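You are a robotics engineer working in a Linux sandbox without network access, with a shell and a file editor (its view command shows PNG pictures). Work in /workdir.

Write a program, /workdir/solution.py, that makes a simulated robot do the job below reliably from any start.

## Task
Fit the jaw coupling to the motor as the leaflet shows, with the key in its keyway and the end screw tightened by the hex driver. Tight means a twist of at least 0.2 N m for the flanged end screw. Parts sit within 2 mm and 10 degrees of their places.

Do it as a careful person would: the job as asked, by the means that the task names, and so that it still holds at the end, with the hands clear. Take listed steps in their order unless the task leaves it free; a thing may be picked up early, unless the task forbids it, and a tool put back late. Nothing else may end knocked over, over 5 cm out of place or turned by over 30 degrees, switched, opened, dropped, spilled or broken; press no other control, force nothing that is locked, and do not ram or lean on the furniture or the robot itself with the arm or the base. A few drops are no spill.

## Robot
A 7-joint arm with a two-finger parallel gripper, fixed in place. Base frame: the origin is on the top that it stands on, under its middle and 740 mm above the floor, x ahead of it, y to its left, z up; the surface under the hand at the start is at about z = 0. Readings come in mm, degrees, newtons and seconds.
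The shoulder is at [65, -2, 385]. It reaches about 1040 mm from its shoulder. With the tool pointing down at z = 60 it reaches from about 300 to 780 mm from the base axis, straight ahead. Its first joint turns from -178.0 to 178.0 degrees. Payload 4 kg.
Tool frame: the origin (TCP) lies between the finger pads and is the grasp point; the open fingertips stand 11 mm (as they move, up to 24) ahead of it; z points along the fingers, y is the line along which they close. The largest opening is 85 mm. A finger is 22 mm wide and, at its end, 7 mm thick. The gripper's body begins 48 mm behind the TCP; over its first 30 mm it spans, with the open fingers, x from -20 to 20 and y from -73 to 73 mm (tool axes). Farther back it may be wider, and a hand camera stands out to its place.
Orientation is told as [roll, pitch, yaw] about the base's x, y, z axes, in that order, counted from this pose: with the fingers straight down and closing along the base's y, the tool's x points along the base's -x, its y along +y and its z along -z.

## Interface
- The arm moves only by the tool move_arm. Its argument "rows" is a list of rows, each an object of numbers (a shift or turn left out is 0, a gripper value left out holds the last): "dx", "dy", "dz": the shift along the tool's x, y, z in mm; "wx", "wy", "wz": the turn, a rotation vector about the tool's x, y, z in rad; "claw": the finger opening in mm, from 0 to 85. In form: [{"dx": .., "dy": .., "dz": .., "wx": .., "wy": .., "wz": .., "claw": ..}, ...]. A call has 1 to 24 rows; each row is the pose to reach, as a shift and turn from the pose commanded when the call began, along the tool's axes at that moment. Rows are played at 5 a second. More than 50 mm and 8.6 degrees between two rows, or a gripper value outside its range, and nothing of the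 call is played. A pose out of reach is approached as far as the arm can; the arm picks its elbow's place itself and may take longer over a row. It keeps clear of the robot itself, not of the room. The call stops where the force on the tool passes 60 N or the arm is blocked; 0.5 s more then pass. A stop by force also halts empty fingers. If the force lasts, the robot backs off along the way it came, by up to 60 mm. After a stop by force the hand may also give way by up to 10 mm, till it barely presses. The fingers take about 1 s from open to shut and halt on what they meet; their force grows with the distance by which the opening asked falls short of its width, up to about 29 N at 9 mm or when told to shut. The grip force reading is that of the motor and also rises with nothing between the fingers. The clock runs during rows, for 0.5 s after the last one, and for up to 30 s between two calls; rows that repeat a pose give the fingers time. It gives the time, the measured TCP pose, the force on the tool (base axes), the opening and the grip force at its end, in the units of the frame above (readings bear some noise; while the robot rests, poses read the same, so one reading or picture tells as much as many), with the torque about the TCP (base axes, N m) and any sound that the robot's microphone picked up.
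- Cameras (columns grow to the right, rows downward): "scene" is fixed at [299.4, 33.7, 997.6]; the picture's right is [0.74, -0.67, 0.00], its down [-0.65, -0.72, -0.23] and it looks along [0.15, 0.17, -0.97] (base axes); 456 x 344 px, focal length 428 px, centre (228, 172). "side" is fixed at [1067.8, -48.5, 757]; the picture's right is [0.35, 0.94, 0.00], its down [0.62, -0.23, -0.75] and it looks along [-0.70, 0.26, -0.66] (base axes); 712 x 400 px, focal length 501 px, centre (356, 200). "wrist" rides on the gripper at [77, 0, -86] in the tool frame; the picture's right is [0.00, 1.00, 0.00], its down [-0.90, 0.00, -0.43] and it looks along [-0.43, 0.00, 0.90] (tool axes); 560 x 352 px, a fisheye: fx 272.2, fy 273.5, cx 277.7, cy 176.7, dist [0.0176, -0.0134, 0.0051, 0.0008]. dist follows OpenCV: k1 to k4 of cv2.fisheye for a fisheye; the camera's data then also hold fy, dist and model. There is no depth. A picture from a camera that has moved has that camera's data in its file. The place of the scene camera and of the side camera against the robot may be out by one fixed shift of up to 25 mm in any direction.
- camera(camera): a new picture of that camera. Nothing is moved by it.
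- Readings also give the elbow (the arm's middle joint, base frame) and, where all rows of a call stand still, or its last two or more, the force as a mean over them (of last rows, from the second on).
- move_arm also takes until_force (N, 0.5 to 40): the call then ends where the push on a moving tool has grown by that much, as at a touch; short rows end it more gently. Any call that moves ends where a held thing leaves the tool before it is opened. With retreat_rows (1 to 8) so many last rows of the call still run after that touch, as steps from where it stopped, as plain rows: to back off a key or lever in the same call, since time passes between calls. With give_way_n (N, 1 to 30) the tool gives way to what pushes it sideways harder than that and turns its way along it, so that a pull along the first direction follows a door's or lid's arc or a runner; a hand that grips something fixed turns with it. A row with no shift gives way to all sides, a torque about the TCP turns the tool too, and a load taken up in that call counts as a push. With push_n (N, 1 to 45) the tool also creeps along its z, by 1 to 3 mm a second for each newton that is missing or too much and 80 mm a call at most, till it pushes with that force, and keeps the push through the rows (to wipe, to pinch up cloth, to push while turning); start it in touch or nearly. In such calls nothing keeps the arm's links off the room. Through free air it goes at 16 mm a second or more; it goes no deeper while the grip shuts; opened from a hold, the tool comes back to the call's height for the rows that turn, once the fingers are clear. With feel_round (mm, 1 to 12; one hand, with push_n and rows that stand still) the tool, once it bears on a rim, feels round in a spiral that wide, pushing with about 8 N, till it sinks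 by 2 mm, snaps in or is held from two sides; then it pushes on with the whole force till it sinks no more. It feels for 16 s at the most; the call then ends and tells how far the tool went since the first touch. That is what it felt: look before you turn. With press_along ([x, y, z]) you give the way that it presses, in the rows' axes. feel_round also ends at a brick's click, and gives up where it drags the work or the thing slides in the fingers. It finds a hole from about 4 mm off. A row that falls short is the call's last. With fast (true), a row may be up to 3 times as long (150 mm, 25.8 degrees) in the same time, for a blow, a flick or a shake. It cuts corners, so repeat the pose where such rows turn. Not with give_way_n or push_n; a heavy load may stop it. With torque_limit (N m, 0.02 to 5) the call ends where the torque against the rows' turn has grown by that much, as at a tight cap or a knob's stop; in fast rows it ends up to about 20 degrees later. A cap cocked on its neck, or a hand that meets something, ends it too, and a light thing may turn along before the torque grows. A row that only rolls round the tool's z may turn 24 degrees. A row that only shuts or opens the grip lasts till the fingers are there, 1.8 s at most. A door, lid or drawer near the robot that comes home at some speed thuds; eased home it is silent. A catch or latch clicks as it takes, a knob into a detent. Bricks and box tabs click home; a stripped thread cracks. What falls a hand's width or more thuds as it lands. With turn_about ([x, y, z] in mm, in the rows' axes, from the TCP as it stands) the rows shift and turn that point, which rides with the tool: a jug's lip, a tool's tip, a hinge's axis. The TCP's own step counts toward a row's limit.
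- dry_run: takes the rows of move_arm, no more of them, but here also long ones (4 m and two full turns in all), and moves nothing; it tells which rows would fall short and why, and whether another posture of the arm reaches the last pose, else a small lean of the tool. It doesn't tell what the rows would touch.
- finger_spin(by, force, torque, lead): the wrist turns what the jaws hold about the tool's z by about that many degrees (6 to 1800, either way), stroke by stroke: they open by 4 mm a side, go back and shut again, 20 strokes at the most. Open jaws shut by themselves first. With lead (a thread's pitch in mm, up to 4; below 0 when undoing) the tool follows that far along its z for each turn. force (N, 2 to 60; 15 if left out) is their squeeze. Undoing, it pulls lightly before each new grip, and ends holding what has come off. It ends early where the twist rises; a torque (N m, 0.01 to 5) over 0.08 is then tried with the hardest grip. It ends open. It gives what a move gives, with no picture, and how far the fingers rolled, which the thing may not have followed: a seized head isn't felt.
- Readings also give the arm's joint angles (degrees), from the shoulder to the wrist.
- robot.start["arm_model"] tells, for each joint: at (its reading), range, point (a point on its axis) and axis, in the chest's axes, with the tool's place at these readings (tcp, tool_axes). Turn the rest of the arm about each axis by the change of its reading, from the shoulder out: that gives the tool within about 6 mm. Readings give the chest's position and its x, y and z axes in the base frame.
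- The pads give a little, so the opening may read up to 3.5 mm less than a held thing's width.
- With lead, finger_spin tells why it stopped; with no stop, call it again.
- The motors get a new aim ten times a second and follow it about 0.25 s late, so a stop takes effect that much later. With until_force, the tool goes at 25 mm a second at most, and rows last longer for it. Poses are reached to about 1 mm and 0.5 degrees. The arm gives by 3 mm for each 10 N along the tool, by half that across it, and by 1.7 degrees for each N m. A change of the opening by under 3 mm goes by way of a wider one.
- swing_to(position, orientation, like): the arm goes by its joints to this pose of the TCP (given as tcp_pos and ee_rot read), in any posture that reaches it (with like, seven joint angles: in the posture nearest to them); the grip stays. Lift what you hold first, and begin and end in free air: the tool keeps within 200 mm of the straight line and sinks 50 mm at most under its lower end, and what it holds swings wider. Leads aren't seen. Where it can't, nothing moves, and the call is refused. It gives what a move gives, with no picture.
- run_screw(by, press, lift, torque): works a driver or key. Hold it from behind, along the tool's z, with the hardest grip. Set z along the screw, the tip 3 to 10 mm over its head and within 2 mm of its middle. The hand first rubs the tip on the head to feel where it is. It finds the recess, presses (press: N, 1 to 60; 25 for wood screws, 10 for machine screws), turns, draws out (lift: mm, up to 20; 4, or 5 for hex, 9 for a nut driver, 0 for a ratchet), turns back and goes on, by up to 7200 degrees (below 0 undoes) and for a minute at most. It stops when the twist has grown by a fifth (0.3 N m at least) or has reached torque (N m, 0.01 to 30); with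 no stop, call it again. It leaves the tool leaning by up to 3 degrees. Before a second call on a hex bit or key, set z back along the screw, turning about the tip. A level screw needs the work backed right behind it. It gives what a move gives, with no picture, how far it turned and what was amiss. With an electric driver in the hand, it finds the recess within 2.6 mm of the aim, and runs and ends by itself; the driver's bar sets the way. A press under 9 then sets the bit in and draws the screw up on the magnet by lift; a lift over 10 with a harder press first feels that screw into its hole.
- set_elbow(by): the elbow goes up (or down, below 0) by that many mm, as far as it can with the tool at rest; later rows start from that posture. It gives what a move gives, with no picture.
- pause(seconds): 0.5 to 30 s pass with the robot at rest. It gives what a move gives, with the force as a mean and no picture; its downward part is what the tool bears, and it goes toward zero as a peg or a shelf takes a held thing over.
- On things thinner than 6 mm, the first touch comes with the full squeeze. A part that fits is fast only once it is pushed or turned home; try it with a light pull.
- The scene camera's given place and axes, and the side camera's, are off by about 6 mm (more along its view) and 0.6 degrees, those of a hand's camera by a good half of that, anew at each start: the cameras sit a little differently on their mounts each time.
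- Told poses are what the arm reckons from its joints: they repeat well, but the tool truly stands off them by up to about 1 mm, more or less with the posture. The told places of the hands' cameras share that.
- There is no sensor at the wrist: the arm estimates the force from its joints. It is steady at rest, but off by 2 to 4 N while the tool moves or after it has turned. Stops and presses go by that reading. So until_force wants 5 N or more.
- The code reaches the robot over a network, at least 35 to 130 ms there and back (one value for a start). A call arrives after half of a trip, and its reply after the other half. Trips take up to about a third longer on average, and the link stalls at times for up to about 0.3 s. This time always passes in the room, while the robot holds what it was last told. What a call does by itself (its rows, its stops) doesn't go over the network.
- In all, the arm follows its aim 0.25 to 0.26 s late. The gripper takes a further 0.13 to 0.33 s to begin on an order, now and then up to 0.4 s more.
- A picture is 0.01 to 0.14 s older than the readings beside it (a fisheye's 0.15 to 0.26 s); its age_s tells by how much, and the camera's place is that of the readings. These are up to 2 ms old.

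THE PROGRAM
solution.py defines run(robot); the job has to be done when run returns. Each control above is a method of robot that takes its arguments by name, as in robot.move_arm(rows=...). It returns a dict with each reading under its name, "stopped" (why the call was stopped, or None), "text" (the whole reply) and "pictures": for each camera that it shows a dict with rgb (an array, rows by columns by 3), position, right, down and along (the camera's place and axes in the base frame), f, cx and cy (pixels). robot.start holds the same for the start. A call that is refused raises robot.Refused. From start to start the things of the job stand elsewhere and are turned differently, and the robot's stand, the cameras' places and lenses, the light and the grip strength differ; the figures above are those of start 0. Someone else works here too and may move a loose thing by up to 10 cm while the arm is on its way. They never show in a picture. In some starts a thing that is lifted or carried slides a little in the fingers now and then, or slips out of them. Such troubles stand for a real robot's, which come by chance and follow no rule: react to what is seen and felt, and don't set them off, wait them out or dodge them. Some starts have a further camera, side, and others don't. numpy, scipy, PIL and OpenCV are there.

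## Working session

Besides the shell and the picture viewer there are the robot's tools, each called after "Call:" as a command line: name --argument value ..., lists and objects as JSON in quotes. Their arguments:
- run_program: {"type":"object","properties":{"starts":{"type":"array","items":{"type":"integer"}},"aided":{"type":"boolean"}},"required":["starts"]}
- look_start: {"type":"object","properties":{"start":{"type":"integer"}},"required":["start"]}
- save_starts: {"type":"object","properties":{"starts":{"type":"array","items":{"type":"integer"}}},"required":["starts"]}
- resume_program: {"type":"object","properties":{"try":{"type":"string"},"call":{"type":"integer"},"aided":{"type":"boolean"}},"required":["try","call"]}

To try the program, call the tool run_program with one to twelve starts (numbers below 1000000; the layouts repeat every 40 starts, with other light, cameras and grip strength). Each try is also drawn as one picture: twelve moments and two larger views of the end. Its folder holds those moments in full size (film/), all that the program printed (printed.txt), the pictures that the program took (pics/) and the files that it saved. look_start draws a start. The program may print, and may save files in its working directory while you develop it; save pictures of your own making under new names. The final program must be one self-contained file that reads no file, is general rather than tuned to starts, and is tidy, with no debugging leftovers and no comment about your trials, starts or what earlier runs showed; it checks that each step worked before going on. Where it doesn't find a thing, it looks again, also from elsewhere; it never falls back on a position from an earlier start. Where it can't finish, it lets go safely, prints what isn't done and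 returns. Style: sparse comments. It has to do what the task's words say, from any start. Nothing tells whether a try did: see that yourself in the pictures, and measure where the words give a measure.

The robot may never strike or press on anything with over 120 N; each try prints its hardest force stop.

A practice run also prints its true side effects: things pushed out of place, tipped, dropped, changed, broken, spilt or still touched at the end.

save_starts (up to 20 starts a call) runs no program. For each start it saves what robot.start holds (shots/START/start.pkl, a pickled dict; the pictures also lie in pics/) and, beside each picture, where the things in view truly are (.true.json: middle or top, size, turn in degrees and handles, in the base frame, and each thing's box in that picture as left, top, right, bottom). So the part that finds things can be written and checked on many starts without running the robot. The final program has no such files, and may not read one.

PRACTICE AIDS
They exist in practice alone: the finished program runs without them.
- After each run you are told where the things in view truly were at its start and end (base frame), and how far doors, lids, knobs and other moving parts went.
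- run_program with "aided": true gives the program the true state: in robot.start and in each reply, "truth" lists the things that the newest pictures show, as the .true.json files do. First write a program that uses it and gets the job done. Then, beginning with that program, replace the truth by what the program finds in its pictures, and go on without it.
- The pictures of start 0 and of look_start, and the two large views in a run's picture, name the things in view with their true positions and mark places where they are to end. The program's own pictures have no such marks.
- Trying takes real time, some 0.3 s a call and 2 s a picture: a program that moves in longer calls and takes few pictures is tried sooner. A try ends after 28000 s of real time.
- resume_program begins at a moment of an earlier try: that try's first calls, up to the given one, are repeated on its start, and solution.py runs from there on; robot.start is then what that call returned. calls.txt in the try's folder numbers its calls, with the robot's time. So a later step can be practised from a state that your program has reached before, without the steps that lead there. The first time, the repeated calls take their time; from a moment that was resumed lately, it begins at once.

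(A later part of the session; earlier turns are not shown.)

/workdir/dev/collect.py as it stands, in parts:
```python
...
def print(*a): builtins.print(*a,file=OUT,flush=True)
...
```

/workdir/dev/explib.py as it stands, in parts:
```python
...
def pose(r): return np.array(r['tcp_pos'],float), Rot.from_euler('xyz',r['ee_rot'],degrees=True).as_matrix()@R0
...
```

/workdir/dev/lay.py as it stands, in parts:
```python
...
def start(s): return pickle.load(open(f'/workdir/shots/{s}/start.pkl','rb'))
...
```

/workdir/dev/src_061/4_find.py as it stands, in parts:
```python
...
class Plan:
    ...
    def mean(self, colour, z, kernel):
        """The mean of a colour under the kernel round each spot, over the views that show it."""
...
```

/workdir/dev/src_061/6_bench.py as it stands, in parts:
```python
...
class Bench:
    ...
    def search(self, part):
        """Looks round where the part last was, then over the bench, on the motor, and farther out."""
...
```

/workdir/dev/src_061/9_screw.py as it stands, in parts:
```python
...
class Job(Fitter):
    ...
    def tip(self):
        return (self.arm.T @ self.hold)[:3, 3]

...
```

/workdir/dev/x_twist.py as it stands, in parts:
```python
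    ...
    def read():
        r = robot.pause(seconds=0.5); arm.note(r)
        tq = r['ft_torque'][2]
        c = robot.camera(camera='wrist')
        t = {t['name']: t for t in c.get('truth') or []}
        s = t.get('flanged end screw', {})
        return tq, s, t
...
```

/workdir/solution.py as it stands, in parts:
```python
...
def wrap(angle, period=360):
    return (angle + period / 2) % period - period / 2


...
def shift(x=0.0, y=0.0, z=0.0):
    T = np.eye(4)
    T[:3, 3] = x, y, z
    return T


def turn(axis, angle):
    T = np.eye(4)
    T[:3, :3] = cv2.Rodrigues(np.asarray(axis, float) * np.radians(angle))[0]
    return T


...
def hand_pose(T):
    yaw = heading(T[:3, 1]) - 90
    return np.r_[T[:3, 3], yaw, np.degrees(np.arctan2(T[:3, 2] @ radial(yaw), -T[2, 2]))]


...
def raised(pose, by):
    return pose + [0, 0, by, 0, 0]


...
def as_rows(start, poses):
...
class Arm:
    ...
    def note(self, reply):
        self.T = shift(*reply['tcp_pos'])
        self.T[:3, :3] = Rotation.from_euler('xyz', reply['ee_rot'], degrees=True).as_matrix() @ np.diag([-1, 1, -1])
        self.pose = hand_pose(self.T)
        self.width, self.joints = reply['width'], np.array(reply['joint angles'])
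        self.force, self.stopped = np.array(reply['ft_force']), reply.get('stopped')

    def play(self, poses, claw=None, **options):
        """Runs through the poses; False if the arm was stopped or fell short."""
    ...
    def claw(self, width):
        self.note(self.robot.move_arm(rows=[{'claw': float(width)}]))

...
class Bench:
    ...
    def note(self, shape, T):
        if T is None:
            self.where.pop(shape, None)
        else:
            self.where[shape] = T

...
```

```bash
cd /workdir; python3 - <<'E'
import glob,re,numpy as np
for f in sorted(glob.glob('runs/0[45]*/dbg.txt')):
    L=open(f).read().split('\n')
    try: e=next(i for i,l in enumerate(L) if 'put_back' in l)
    except StopIteration: continue
    tw=[(m.group(1),float(m.group(2)),float(m.group(3)),float(m.group(4))) for l in L[:e] if (m:=re.search(r'<twist \((-?\d+).*?\) tip.*rel (-?\d+) w ([\d.]+) t7 (-?[\d.]+)',l))]
    if len(tw)<12: continue
    free=[t[3] for t in tw[:-8] if t[0]=='-40']
    back=[t[3] for t in tw[:-1] if t[0]=='14']
    last=[t[3] for t in tw[-4:-1]]
    if free: print(f[5:20],'n',len(free),'free %.2f±%.2f'%(np.mean(free),np.std(free)),'back %.2f'%np.mean(back or [np.nan]),'last',last,'relief',tw[-1][3],' rise %.2f'%(np.mean(free)-min(last)))
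E
```

```text
040_start15/dbg n 47 free 0.10±0.13 back 0.08 last [-0.05, -0.32, -0.15] relief -0.01  rise 0.42
040_start30/dbg n 48 free 0.12±0.09 back 0.06 last [-0.26, -0.27, -0.38] relief 0.13  rise 0.51
040_start33/dbg n 57 free 0.41±0.31 back 0.33 last [0.4, -0.41, -0.2] relief 0.26  rise 0.82
040_start39/dbg n 62 free -0.12±0.21 back -0.03 last [-0.43, -0.22, -0.55] relief -0.16  rise 0.43
045_start123/db n 50 free -0.05±0.13 back 0.01 last [-0.13, -0.24, -0.4] relief -0.01  rise 0.35
045_start164/db n 55 free -0.43±0.18 back -0.40 last [-0.82, -0.94, -0.88] relief -0.35  rise 0.51
045_start207/db n 50 free 0.01±0.07 back 0.04 last [-0.38, -0.79, -0.56] relief -0.01  rise 0.80
045_start249/db n 55 free -0.02±0.13 back 0.07 last [-0.23, -0.9, -0.78] relief -0.2  rise 0.88
045_start290/db n 58 free 0.02±0.11 back 0.01 last [-0.58, -0.54, -0.31] relief -0.12  rise 0.60
045_start331/db n 57 free 0.09±0.09 back 0.06 last [-0.3, -0.34, -0.21] relief 0.13  rise 0.43
045_start372/db n 63 free 0.11±0.17 back 0.08 last [-0.35, -0.71, -0.58] relief -0.11  rise 0.82
045_start41/dbg n 55 free -0.03±0.09 back 0.04 last [-0.08, -0.44, -0.3] relief 0.08  rise 0.41
045_start416/db n 55 free -0.08±0.08 back -0.06 last [-0.14, -0.35, -0.25] relief -0.01  rise 0.27
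045_start460/db n 57 free -0.03±0.13 back -0.08 last [-0.52, -0.53, -0.47] relief -0.13  rise 0.50
045_start48/dbg n 56 free -0.01±0.11 back 0.08 last [-0.37, -0.53, -0.23] relief -0.1  rise 0.52
045_start82/dbg n 54 free -0.02±0.08 back 0.03 last [-0.26, -0.26, -0.23] relief 0.05  rise 0.24
046_start522/db n 57 free -0.07±0.12 back -0.10 last [-0.28, -0.02, -0.33] relief 0.04  rise 0.26
046_start541/db n 52 free 0.15±0.13 back 0.12 last [-0.27, -0.69, -0.47] relief 0.0  rise 0.84
046_start565/db n 51 free 0.05±0.07 back 0.09 last [-0.05, -0.2, -0.09] relief 0.17  rise 0.25
046_start614/db n 53 free -0.09±0.14 back -0.08 last [-0.31, -0.23, -0.39] relief -0.02  rise 0.30
046_start657/db n 57 free 0.19±0.10 back 0.22 last [0.06, -0.11, 0.01] relief 0.28  rise 0.30
046_start698/db n 55 free 0.09±0.08 back 0.10 last [-0.09, -0.28, -0.22] relief -0.01  rise 0.37
046_start739/db n 58 free 0.09±0.21 back 0.07 last [0.03, -0.34, -0.35] relief 0.23  rise 0.44
046_start782/db n 57 free -0.10±0.11 back -0.03 last [-0.37, -0.29, -0.55] relief 0.01  rise 0.45
046_start823/db n 57 free -0.37±0.18 back -0.21 last [-1.13, -1.21, -1.18] relief -0.63  rise 0.84
046_start864/db n 59 free -0.06±0.11 back -0.02 last [-0.34, -0.53, -0.48] relief -0.03  rise 0.47
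046_start905/db n 56 free -0.01±0.10 back 0.04 last [-0.44, -0.68, -0.58] relief -0.08  rise 0.67
046_start948/db n 52 free 0.21±0.14 back 0.14 last [0.17, -0.44, -0.25] relief 0.15  rise 0.65
048_start190/db n 56 free -0.18±0.13 back -0.06 last [-0.52, -0.8, -0.79] relief -0.27  rise 0.62
048_start204/db n 54 free 0.14±0.10 back 0.17 last [-0.04, -0.32, -0.31] relief 0.06  rise 0.46
048_start233/db n 58 free 0.04±0.09 back 0.04 last [-0.3, -0.39, -0.33] relief 0.01  rise 0.43
048_start255/db n 54 free -0.01±0.07 back -0.02 last [-0.07, -0.52, -0.37] relief 0.02  rise 0.51
048_start266/db n 51 free -0.04±0.08 back 0.06 last [-0.5, -0.55, -0.59] relief -0.12  rise 0.55
048_start307/db n 58 free 0.10±0.16 back 0.11 last [-0.08, -0.17, -0.16] relief 0.13  rise 0.27
048_start331/db n 57 free 0.09±0.09 back 0.04 last [-0.35, -0.04, -0.25] relief 0.14  rise 0.44
048_start349/db n 58 free 0.06±0.11 back 0.08 last [-0.47, -0.41, -0.29] relief 0.16  rise 0.53
048_start391/db n 57 free 0.11±0.11 back 0.06 last [-0.04, -0.29, -0.21] relief 0.08  rise 0.40
048_start432/db n 40 free 0.06±0.08 back 0.03 last [-0.3, -0.63, -0.51] relief 0.01  rise 0.69
048_start474/db n 58 free -0.08±0.11 back -0.04 last [-0.51, -0.61, -0.63] relief 0.01  rise 0.55
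048_start823/db n 50 free -0.50±0.21 back -0.34 last [-0.52, -0.87, -0.68] relief -0.29  rise 0.37
050_start1000/d n 52 free 0.01±0.12 back 0.04 last [-0.23, -0.26, -0.33] relief 0.15  rise 0.34
050_start1196/d n 53 free 0.30±0.19 back 0.24 last [0.27, -0.5, -0.23] relief 0.42  rise 0.80
054_start1000/d n 51 free 0.02±0.14 back 0.06 last [-0.2, -0.33, -0.36] relief -0.11  rise 0.38
054_start1448/d n 56 free 0.03±0.08 back -0.08 last [-0.26, -0.58, -0.49] relief 0.21  rise 0.61
054_start1585/d n 54 free 0.22±0.11 back 0.21 last [-0.02, -0.31, -0.3] relief 0.07  rise 0.53
054_start1669/d n 59 free 0.07±0.15 back 0.06 last [-0.15, -0.36, -0.2] relief 0.19  rise 0.43
054_start1752/d n 53 free -0.21±0.13 back -0.14 last [-0.28, -0.48, -0.47] relief -0.21  rise 0.27
054_start1794/d n 56 free -0.05±0.11 back -0.04 last [-0.46, -0.27, -0.52] relief 0.1  rise 0.47
059_start2364/d n 50 free 0.08±0.11 back 0.12 last [-0.21, -0.26, -0.38] relief 0.15  rise 0.46
059_start2604/d n 55 free 0.12±0.08 back 0.17 last [-0.3, -0.35, -0.46] relief 0.08  rise 0.58
059_start2684/d n 47 free -0.27±0.13 back -0.26 last [-0.66, -0.82, -0.87] relief -0.34  rise 0.60
```

```bash
cd /workdir/dev; cat > x_twist.py <<'E'


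def run(robot):
    arm = Arm(robot)
    print('keys', list(robot.start), robot.start.get('grip_force'))
    def truth():
        c = robot.camera(camera='wrist')
        return {t['name']: t for t in c.get('truth') or []}
    t = truth()
    axis = np.array(t['flanged end screw']['centre'], float) * [1, 1, 0]
    def go(angle, n, **k):
        poses = [hand_pose(shift(*axis) @ turn(Z, angle * (i + 1) / n) @ shift(*-axis) @ arm.T) for i in range(n)]
        y0 = arm.pose[3]
        r = robot.move_arm(rows=as_rows(arm.T, poses), **k); arm.note(r)
        t = truth()
        print('turn %d %s: went %.1f tq %.2f w %.1f grip %.1f screw %s driver %s stop %s' % (angle, k, wrap(arm.pose[3] - y0), r['ft_torque'][2], arm.width, r['grip_force'],
              t.get('flanged end screw', {}).get('yaw'), t.get('hex driver', {}).get('yaw'), r['stopped']))
    for lim in (0.2, 0.3, 0.4, 0.5):
        go(-36, 12, torque_limit=lim)
        go(14, 3)
    go(20, 4)
    for i in range(8): go(5, 2)
    arm.play([raised(arm.pose, 12)])
    print('free air')
    for lim in (0.05, 0.1, 0.15, 0.2, 0.3):
        go(-36, 12, torque_limit=lim)
        go(30, 6)
E
cat src/*.py x_twist.py > ../solution.py; python3 -m py_compile ../solution.py && echo ok
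```

```text
ok
```

Call:
resume_program --try "061_start3049" --call 507 --aided true

```text
start 3049: the program ran to its end; ended at 763 s after 56 calls; force stops 0; side effects: wc driver is still touched; picture: runs/064_start3049/film.png
truly, at the start (base frame, mm): motor hub middle [500.0, -89.0, 20.0], turned 45.0 degrees; coupling spider middle [681.0, -196.0, 8.0], turned 46.0 degrees; pump hub middle [847.0, -132.0, 20.0], turned -77.0 degrees; flanged end screw middle [394.0, -147.0, 11.0], turned -159.0 degrees; hex driver middle [266.0, -257.0, 71.0], turned -155.0 degrees; leaflet middle [479.0, -500.0, 133.0], turned 179.0 degrees; parts block middle [316.0, -234.0, 17.0], turned -155.0 degrees; lid middle [70.0, -630.0, 153.0], turned -165.0 degrees
truly, at the end (base frame, mm): motor hub middle [550.0, -210.0, 139.0], turned -180.0 degrees; coupling spider middle [681.0, -196.0, 8.0], turned 46.0 degrees; pump hub middle [847.0, -132.0, 20.0], turned -77.0 degrees; flanged end screw middle [550.0, -210.0, 141.0], turned -78.0 degrees; hex driver middle [550.0, -210.0, 227.0], turned 25.0 degrees; leaflet middle [479.0, -500.0, 133.0], turned 179.0 degrees; parts block middle [316.0, -234.0, 17.0], turned -155.0 degrees
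ne
turn -36 {'torque_limit': 0.3}: went -17.2 tq -0.07 w 24.0 grip 27.4 screw -109.0 driver -28.0 stop stopped in row 8: the torque grew by the amount asked; the commanded pose is now the measured one
turn 14 {}: went 14.1 tq -0.11 w 24.0 grip 28.0 screw -109.0 driver -13.0 stop None
turn -36 {'torque_limit': 0.4}: went -26.8 tq 0.18 w 23.2 grip 28.2 screw -109.0 driver -29.0 stop stopped in row 10: the torque grew by the amount asked; the commanded pose is now the measured one
turn 14 {}: went 14.3 tq 0.12 w 23.2 grip 27.9 screw -109.0 driver -15.0 stop None
turn -36 {'torque_limit': 0.5}: went -35.9 tq 0.13 w 24.0 grip 27.6 screw -110.0 driver -31.0 stop None
turn 14 {}: went 13.9 tq -0.13 w 24.0 grip 27.5 screw -110.0 driver -18.0 stop None
turn 20 {}: went 19.8 tq -0.28 w 23.6 grip 27.8 screw -110.0 driver -9.0 stop None
turn 5 {}: went 5.0 tq -0.33 w 23.2 grip 27.9 screw -110.0 driver -9.0 stop None
turn 5 {}: went 4.9 tq -0.42 w 23.2 grip 27.5 screw -110.0 driver -9.0 stop None
turn 5 {}: went 5.5 tq -0.36 w 23.2 grip 28.0 screw -105.0 driver -3.0 stop None
turn 5 {}: went 5.0 tq -0.21 w 23.2 grip 27.9 screw -100.0 driver 2.0 stop None
turn 5 {}: went 4.9 tq -0.22 w 23.2 grip 27.7 screw -95.0 driver 6.0 stop None
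turn 5 {}: went 5.2 tq -0.20 w 23.2 grip 27.4 screw -89.0 driver 12.0 stop None
turn 5 {}: went 4.9 tq -0.12 w 23.2 grip 27.9 screw -84.0 driver 17.0 stop None
turn 5 {}: went 4.6 tq -0.08 w 23.2 grip 27.6 screw -79.0 driver 21.0 stop None
free air
turn -36 {'torque_limit': 0.05}: went -2.3 tq 0.11 w 23.2 grip 27.7 screw -78.0 driver 19.0 stop stopped in row 3: the torque grew by the amount asked; the commanded pose is now the measured one
turn 30 {}: went 29.8 tq 0.13 w 23.2 grip 27.6 screw -78.0 driver 49.0 stop None
turn -36 {'torque_limit': 0.1}: went -36.0 tq -0.08 w 23.2 grip 27.4 screw -78.0 driver 13.0 stop None
turn 30 {}: went 30.0 tq -0.08 w 23.2 grip 28.0 screw -78.0 driver 43.0 stop None
turn -36 {'torque_limit': 0.15}: went -35.9 tq -0.06 w 23.2 grip 27.7 screw -78.0 driver 7.0 stop None
turn 30 {}: went 29.7 tq 0.16 w 23.2 grip 27.8 screw -78.0 driver 36.0 stop None
turn -36 {'torque_limit': 0.2}: went -35.5 tq -0.21 w 23.2 grip 27.8 screw -78.0 driver 1.0 stop None
turn 30 {}: went 29.9 tq -0.18 w 23.2 grip 27.6 screw -78.0 driver 31.0 stop None
turn -36 {'torque_limit': 0.3}: went -36.1 tq 0.01 w 23.2 grip 27.6 screw -78.0 driver -5.0 stop None
turn 30 {}: went 30.1 tq 0.10 w 23.2 grip 27.4 screw -78.0 driver 25.0 stop None
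```

```bash
cd /workdir/dev; cat > x_twist.py <<'E'


def run(robot):
    arm = Arm(robot)
    def truth():
        c = robot.camera(camera='wrist')
        return {t['name']: t for t in c.get('truth') or []}
    t = truth()
    print('screw', t['flanged end screw']['centre'], t['flanged end screw']['yaw'], 'driver', t.get('hex driver', {}).get('centre'))
    axis = np.array(t['flanged end screw']['centre'], float) * [1, 1, 0]
    def go(angle, n, say=True, **k):
        poses = [hand_pose(shift(*axis) @ turn(Z, angle * (i + 1) / n) @ shift(*-axis) @ arm.T) for i in range(n)]
        y0 = arm.pose[3]
        r = robot.move_arm(rows=as_rows(arm.T, poses), **k); arm.note(r)
        if say:
            t = truth()
            print('%s: went %.1f grip %.1f screw %s %s' % (k, wrap(arm.pose[3] - y0), r['grip_force'], t.get('flanged end screw', {}).get('yaw'), 'REACHED' if r['stopped'] else 'not reached'))
    for lim in (0.2, 0.25, 0.3, 0.35):
        arm.claw(27); arm.claw(0)
        go(-36, 12, torque_limit=lim)
        go(8, 3, False)
    arm.play([raised(arm.pose, 12)])
    print('free air')
    for lim in (0.15, 0.2):
        go(30, 6, False)
        go(-36, 12, torque_limit=lim)
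E
cat src/*.py x_twist.py > ../solution.py; python3 -m py_compile ../solution.py && echo ok; cd ..; for d in 046_start565 045_start82; do grep -B4 -m1 put_back runs/$d/dbg.txt | cut -c1-150; done
```

```text
ok
 638   845    <twist (-10,) tip [467.52  98.54 148.5 ] rel -39 w 23.2 t7 -0.20 F [0.2 1.1 5.3]
 639   846    <twist (-10,) tip [467.29  98.48 148.3 ] rel -49 w 23.9 t7 -0.09 F [ 0.2 -1.3  4. ]
 640   847    <twist (14, 3) tip [467.41  98.49 148.3 ] rel -36 w 23.9 t7 0.17 F [ 0.1 -2.5  2.9]
 641   848    <feel False left [-0.7 -0.6 -2. ] foot 155.0 F [ 0.1  0.6 -1.1]
 641   848  put_back
 471   656    <twist (-40,) tip [ 499.7  -262.05  147.55] rel -13 w 23.7 t7 -0.26 F [-0.9 -1.   5.5]
 472   658    <twist (-10,) tip [ 499.66 -261.92  147.24] rel -23 w 24.0 t7 -0.23 F [-1.2 -1.2  3.8]
 473   659    <twist (14, 3) tip [ 499.68 -261.49  147.24] rel -9 w 24.0 t7 0.05 F [-1.  -2.6  3.8]
 474   660    <feel False left [ 0.7  1.1 -0.9] foot 155.0 F [0.5 0.6 0.3]
 474   660  put_back
```

Call:
resume_program --try "062_start3326" --call 509 --aided true

```text
start 3326: the program ran to its end; ended at 733 s after 28 calls; force stops 0; side effects: none; picture: runs/065_start3326/film.png
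truly, at the start (base frame, mm): motor hub middle [650.0, 153.0, 20.0], turned -20.0 degrees; shaft key middle [369.0, 177.0, 12.0], turned -119.0 degrees; coupling spider middle [394.0, 226.0, 8.0], turned -140.0 degrees; pump hub middle [544.0, 406.0, 20.0], turned 100.0 degrees; flanged end screw middle [462.0, 152.0, 11.0], turned -168.0 degrees; hex driver middle [314.0, 37.0, 71.0], turned -149.0 degrees; lid middle [495.0, -396.0, 153.0], turned -120.0 degrees; leaflet middle [794.0, 28.0, 133.0], turned -129.0 degrees; parts block middle [361.0, 66.0, 17.0], turned -149.0 degrees; penetrating oil can middle [495.0, -396.0, 81.0], turned -120.0 degrees
truly, at the end (base frame, mm): motor hub middle [537.0, 240.0, 139.0], turned -136.0 degrees; shaft key middle [531.0, 247.0, 131.0], turned -136.0 degrees; coupling spider middle [394.0, 226.0, 8.0], turned -140.0 degrees; pump hub middle [544.0, 406.0, 20.0], turned 100.0 degrees; flanged end screw middle [537.0, 240.0, 141.0], turned -44.0 degrees; hex driver middle [627.0, 0.0, 12.0], turned 142.0 degrees; parts block middle [361.0, 66.0, 17.0], turned -149.0 degrees; leaflet middle [794.0, 28.0, 133.0], turned -129.0 degrees
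screw [537.0, 240.0, 141.0] -44.0 driver [540.0, 238.0, 216.0]
{'torque_limit': 0.2}: went -36.0 grip 28.6 screw -44.0 not reached
{'torque_limit': 0.25}: went -35.6 grip 29.5 screw -44.0 not reached
{'torque_limit': 0.3}: went -35.9 grip 29.3 screw -44.0 not reached
{'torque_limit': 0.35}: went -36.2 grip 28.3 screw -44.0 not reached
free air
{'torque_limit': 0.15}: went -5.2 grip 28.9 screw -44.0 REACHED
{'torque_limit': 0.2}: went -35.8 grip 29.4 screw -44.0 not reached
```

View /workdir/runs/065_start3326/film.png

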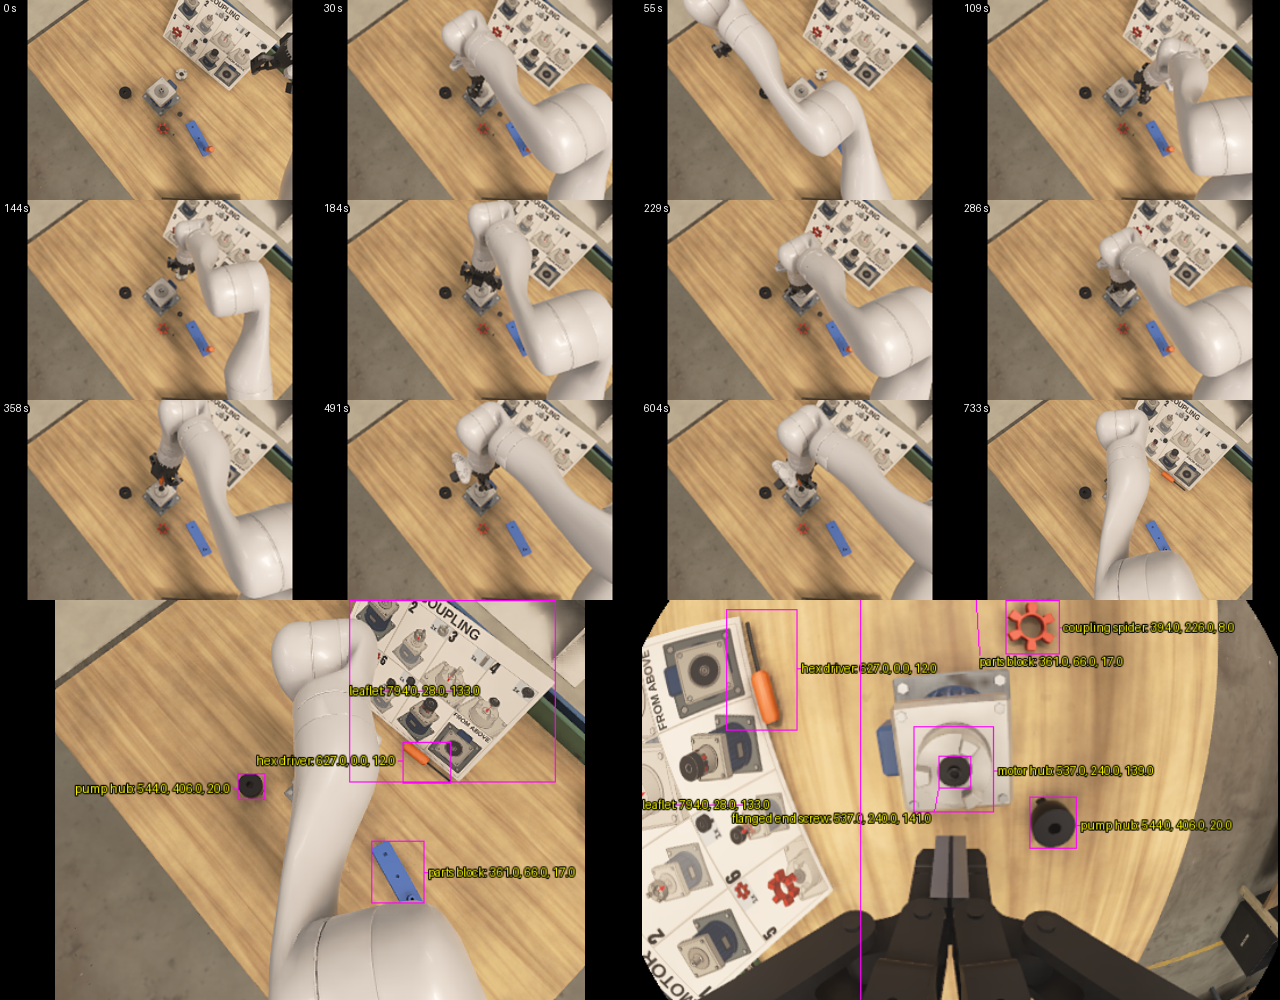

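```bash
cd /workdir; tail -30 runs/065_start3326/calls.txt | tr '\n' ';'; ls runs/065_start3326/pics | tail -20
```

```text
508 694.2 s move_arm;509 695.5 s move_arm;510 695.5 s camera;511 697.0 s move_arm;512 698.4 s move_arm;513 702.1 s move_arm;514 702.2 s camera;515 703.3 s move_arm;516 704.7 s move_arm;517 706.0 s move_arm;518 709.0 s move_arm;519 709.1 s camera;520 710.2 s move_arm;521 711.6 s move_arm;522 712.9 s move_arm;523 716.0 s move_arm;524 716.0 s camera;525 717.2 s move_arm;526 718.6 s move_arm;527 719.9 s move_arm;528 723.3 s move_arm;529 723.3 s camera;530 724.5 s move_arm;531 725.3 s move_arm;532 727.0 s move_arm;533 728.2 s move_arm;534 728.2 s camera;535 730.0 s move_arm;536 733.0 s move_arm;537 733.0 s camera;557_wrist.json
557_wrist.png
561_wrist.json
561_wrist.png
567_wrist.json
567_wrist.png
572_wrist.json
572_wrist.png
577_wrist.json
577_wrist.png
582_wrist.json
582_wrist.png
585_wrist.json
585_wrist.png
```

```bash
cd /workdir/dev; sed -i '/arm.claw(27)/d; s/go(8, 3, False)/go(10, 3, False)/; s/for lim in (0.2, 0.25, 0.3, 0.35)/for lim in (0.25, 0.3, 0.4)/; s/for lim in (0.15, 0.2)/for lim in (0.2, 0.25, 0.25)/' x_twist.py; sed -i "s/print('%s: went %.1f grip %.1f screw %s %s' % (k,/print('w %.1f' % arm.width, '%s: went %.1f grip %.1f screw %s %s' % (k,/" x_twist.py; cat src/*.py x_twist.py > ../solution.py; python3 -m py_compile ../solution.py && echo ok
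```

```text
ok
```

Call:
resume_program --try "062_start3326" --call 509 --aided true

```text
start 3326: the program ran to its end; ended at 727 s after 20 calls; force stops 0; side effects: wc driver is still touched; picture: runs/066_start3326/film.png
truly, at the start (base frame, mm): motor hub middle [650.0, 153.0, 20.0], turned -20.0 degrees; shaft key middle [369.0, 177.0, 12.0], turned -119.0 degrees; coupling spider middle [394.0, 226.0, 8.0], turned -140.0 degrees; pump hub middle [544.0, 406.0, 20.0], turned 100.0 degrees; flanged end screw middle [462.0, 152.0, 11.0], turned -168.0 degrees; hex driver middle [314.0, 37.0, 71.0], turned -149.0 degrees; lid middle [495.0, -396.0, 153.0], turned -120.0 degrees; leaflet middle [794.0, 28.0, 133.0], turned -129.0 degrees; parts block middle [361.0, 66.0, 17.0], turned -149.0 degrees; penetrating oil can middle [495.0, -396.0, 81.0], turned -120.0 degrees
truly, at the end (base frame, mm): motor hub middle [537.0, 240.0, 139.0], turned -136.0 degrees; coupling spider middle [394.0, 226.0, 8.0], turned -140.0 degrees; pump hub middle [544.0, 406.0, 20.0], turned 100.0 degrees; flanged end screw middle [537.0, 240.0, 141.0], turned -44.0 degrees; hex driver middle [537.0, 240.0, 228.0], turned -152.0 degrees; parts block middle [361.0, 66.0, 17.0], turned -149.0 degrees; leaflet middle [794.0, 28.0, 133.0], turned -129.0 degrees
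screw [537.0, 240.0, 141.0] -44.0 driver [540.0, 238.0, 216.0]
w 23.6 {'torque_limit': 0.25}: went -26.9 grip 14.9 screw -44.0 REACHED
w 23.2 {'torque_limit': 0.3}: went -35.6 grip 14.1 screw -44.0 not reached
w 23.6 {'torque_limit': 0.4}: went -35.6 grip 15.2 screw -44.0 not reached
free air
w 23.6 {'torque_limit': 0.2}: went -35.6 grip 15.1 screw -44.0 not reached
w 23.6 {'torque_limit': 0.25}: went -35.6 grip 14.4 screw -44.0 not reached
w 23.6 {'torque_limit': 0.25}: went -35.7 grip 14.9 screw -44.0 not reached
```

```bash
cd /workdir/dev; sed -i 's/^    t = truth()$/    arm.claw(0); t = truth()/' x_twist.py; grep -n 'claw' x_twist.py; cat src/*.py x_twist.py > ../solution.py; python3 -m py_compile ../solution.py && echo ok
```

```text
8:    arm.claw(0); t = truth()
ok
```

Call:
resume_program --try "062_start3326" --call 509 --aided true

```text
start 3326: the program ran to its end; ended at 721 s after 21 calls; force stops 0; side effects: wc driver is still touched; picture: runs/067_start3326/film.png
truly, at the start (base frame, mm): motor hub middle [650.0, 153.0, 20.0], turned -20.0 degrees; shaft key middle [369.0, 177.0, 12.0], turned -119.0 degrees; coupling spider middle [394.0, 226.0, 8.0], turned -140.0 degrees; pump hub middle [544.0, 406.0, 20.0], turned 100.0 degrees; flanged end screw middle [462.0, 152.0, 11.0], turned -168.0 degrees; hex driver middle [314.0, 37.0, 71.0], turned -149.0 degrees; lid middle [495.0, -396.0, 153.0], turned -120.0 degrees; leaflet middle [794.0, 28.0, 133.0], turned -129.0 degrees; parts block middle [361.0, 66.0, 17.0], turned -149.0 degrees; penetrating oil can middle [495.0, -396.0, 81.0], turned -120.0 degrees
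truly, at the end (base frame, mm): motor hub middle [537.0, 240.0, 139.0], turned -136.0 degrees; coupling spider middle [394.0, 226.0, 8.0], turned -140.0 degrees; pump hub middle [544.0, 406.0, 20.0], turned 100.0 degrees; flanged end screw middle [537.0, 240.0, 141.0], turned -44.0 degrees; hex driver middle [539.0, 239.0, 228.0], turned -126.0 degrees; parts block middle [361.0, 66.0, 17.0], turned -149.0 degrees; leaflet middle [794.0, 28.0, 133.0], turned -129.0 degrees
screw [537.0, 240.0, 141.0] -44.0 driver [540.0, 238.0, 216.0]
w 23.6 {'torque_limit': 0.25}: went -13.1 grip 34.0 screw -44.0 REACHED
w 23.2 {'torque_limit': 0.3}: went -20.9 grip 32.5 screw -44.0 REACHED
w 23.6 {'torque_limit': 0.4}: went -12.2 grip 33.9 screw -44.0 REACHED
free air
w 23.6 {'torque_limit': 0.2}: went -11.5 grip 33.3 screw -44.0 REACHED
w 23.6 {'torque_limit': 0.25}: went -35.8 grip 33.3 screw -44.0 not reached
w 23.6 {'torque_limit': 0.25}: went -35.7 grip 34.3 screw -44.0 not reached
```

Call:
resume_program --try "046_start565" --call 640 --aided true

```text
start 565: the program ran to its end; ended at 874 s after 21 calls; force stops 0; side effects: wc driver is still touched; picture: runs/068_start565/film.png
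truly, at the start (base frame, mm): motor hub middle [351.0, 155.0, 20.0], turned 168.0 degrees; shaft key middle [604.0, -54.0, 12.0], turned 110.0 degrees; coupling spider middle [731.0, 97.0, 8.0], turned -142.0 degrees; pump hub middle [654.0, 249.0, 20.0], turned 78.0 degrees; flanged end screw middle [473.0, -100.0, 11.0], turned -153.0 degrees; leaflet middle [641.0, -198.0, 133.0], turned -133.0 degrees; hex driver middle [185.0, -29.0, 71.0], turned -173.0 degrees; parts block middle [240.0, -22.0, 17.0], turned -173.0 degrees
truly, at the end (base frame, mm): motor hub middle [466.0, 99.0, 139.0], turned -136.0 degrees; shaft key middle [460.0, 105.0, 131.0], turned -43.0 degrees; coupling spider middle [731.0, 97.0, 8.0], turned -142.0 degrees; pump hub middle [654.0, 249.0, 20.0], turned 78.0 degrees; flanged end screw middle [467.0, 99.0, 141.0], turned -179.0 degrees; hex driver middle [466.0, 99.0, 228.0], turned -168.0 degrees; parts block middle [240.0, -23.0, 17.0], turned -173.0 degrees; leaflet middle [641.0, -198.0, 133.0], turned -133.0 degrees
screw [467.0, 99.0, 141.0] -178.0 driver [466.0, 99.0, 216.0]
w 23.9 {'torque_limit': 0.25}: went -13.6 grip 20.9 screw -178.0 REACHED
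w 23.7 {'torque_limit': 0.3}: went -19.1 grip 20.2 screw -178.0 REACHED
w 23.9 {'torque_limit': 0.4}: went -36.4 grip 20.9 screw -179.0 not reached
free air
w 23.9 {'torque_limit': 0.2}: went -35.9 grip 21.7 screw -179.0 not reached
w 23.9 {'torque_limit': 0.25}: went -35.9 grip 20.5 screw -179.0 not reached
w 23.9 {'torque_limit': 0.25}: went -35.7 grip 20.9 screw -179.0 not reached
```

```bash
cd /workdir; cp dev/solution_061.py solution.py; md5sum solution.py
```

```text
f03c7f3f585898bf26c3a3a448710c6e  solution.py
```

```bash
cd /workdir; md5sum solution.py runs/061_start3003/solution.py runs/062_start3510/solution.py; python3 -m py_compile solution.py && echo compiles; grep -nE 'open\(|truth|pickle|imread|np\.load|dbg' solution.py; grep -c slipped runs/06[12]_*/printed.txt
```

```text
f03c7f3f585898bf26c3a3a448710c6e  solution.py
f03c7f3f585898bf26c3a3a448710c6e  runs/061_start3003/solution.py
f03c7f3f585898bf26c3a3a448710c6e  runs/062_start3510/solution.py
compiles
runs/061_start3003/printed.txt:1
runs/061_start3049/printed.txt:0
runs/061_start3095/printed.txt:0
runs/061_start3141/printed.txt:0
runs/061_start3187/printed.txt:0
runs/061_start3233/printed.txt:0
runs/062_start3280/printed.txt:2
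runs/062_start3326/printed.txt:0
runs/062_start3372/printed.txt:1
runs/062_start3418/printed.txt:2
runs/062_start3464/printed.txt:0
runs/062_start3510/printed.txt:0
```

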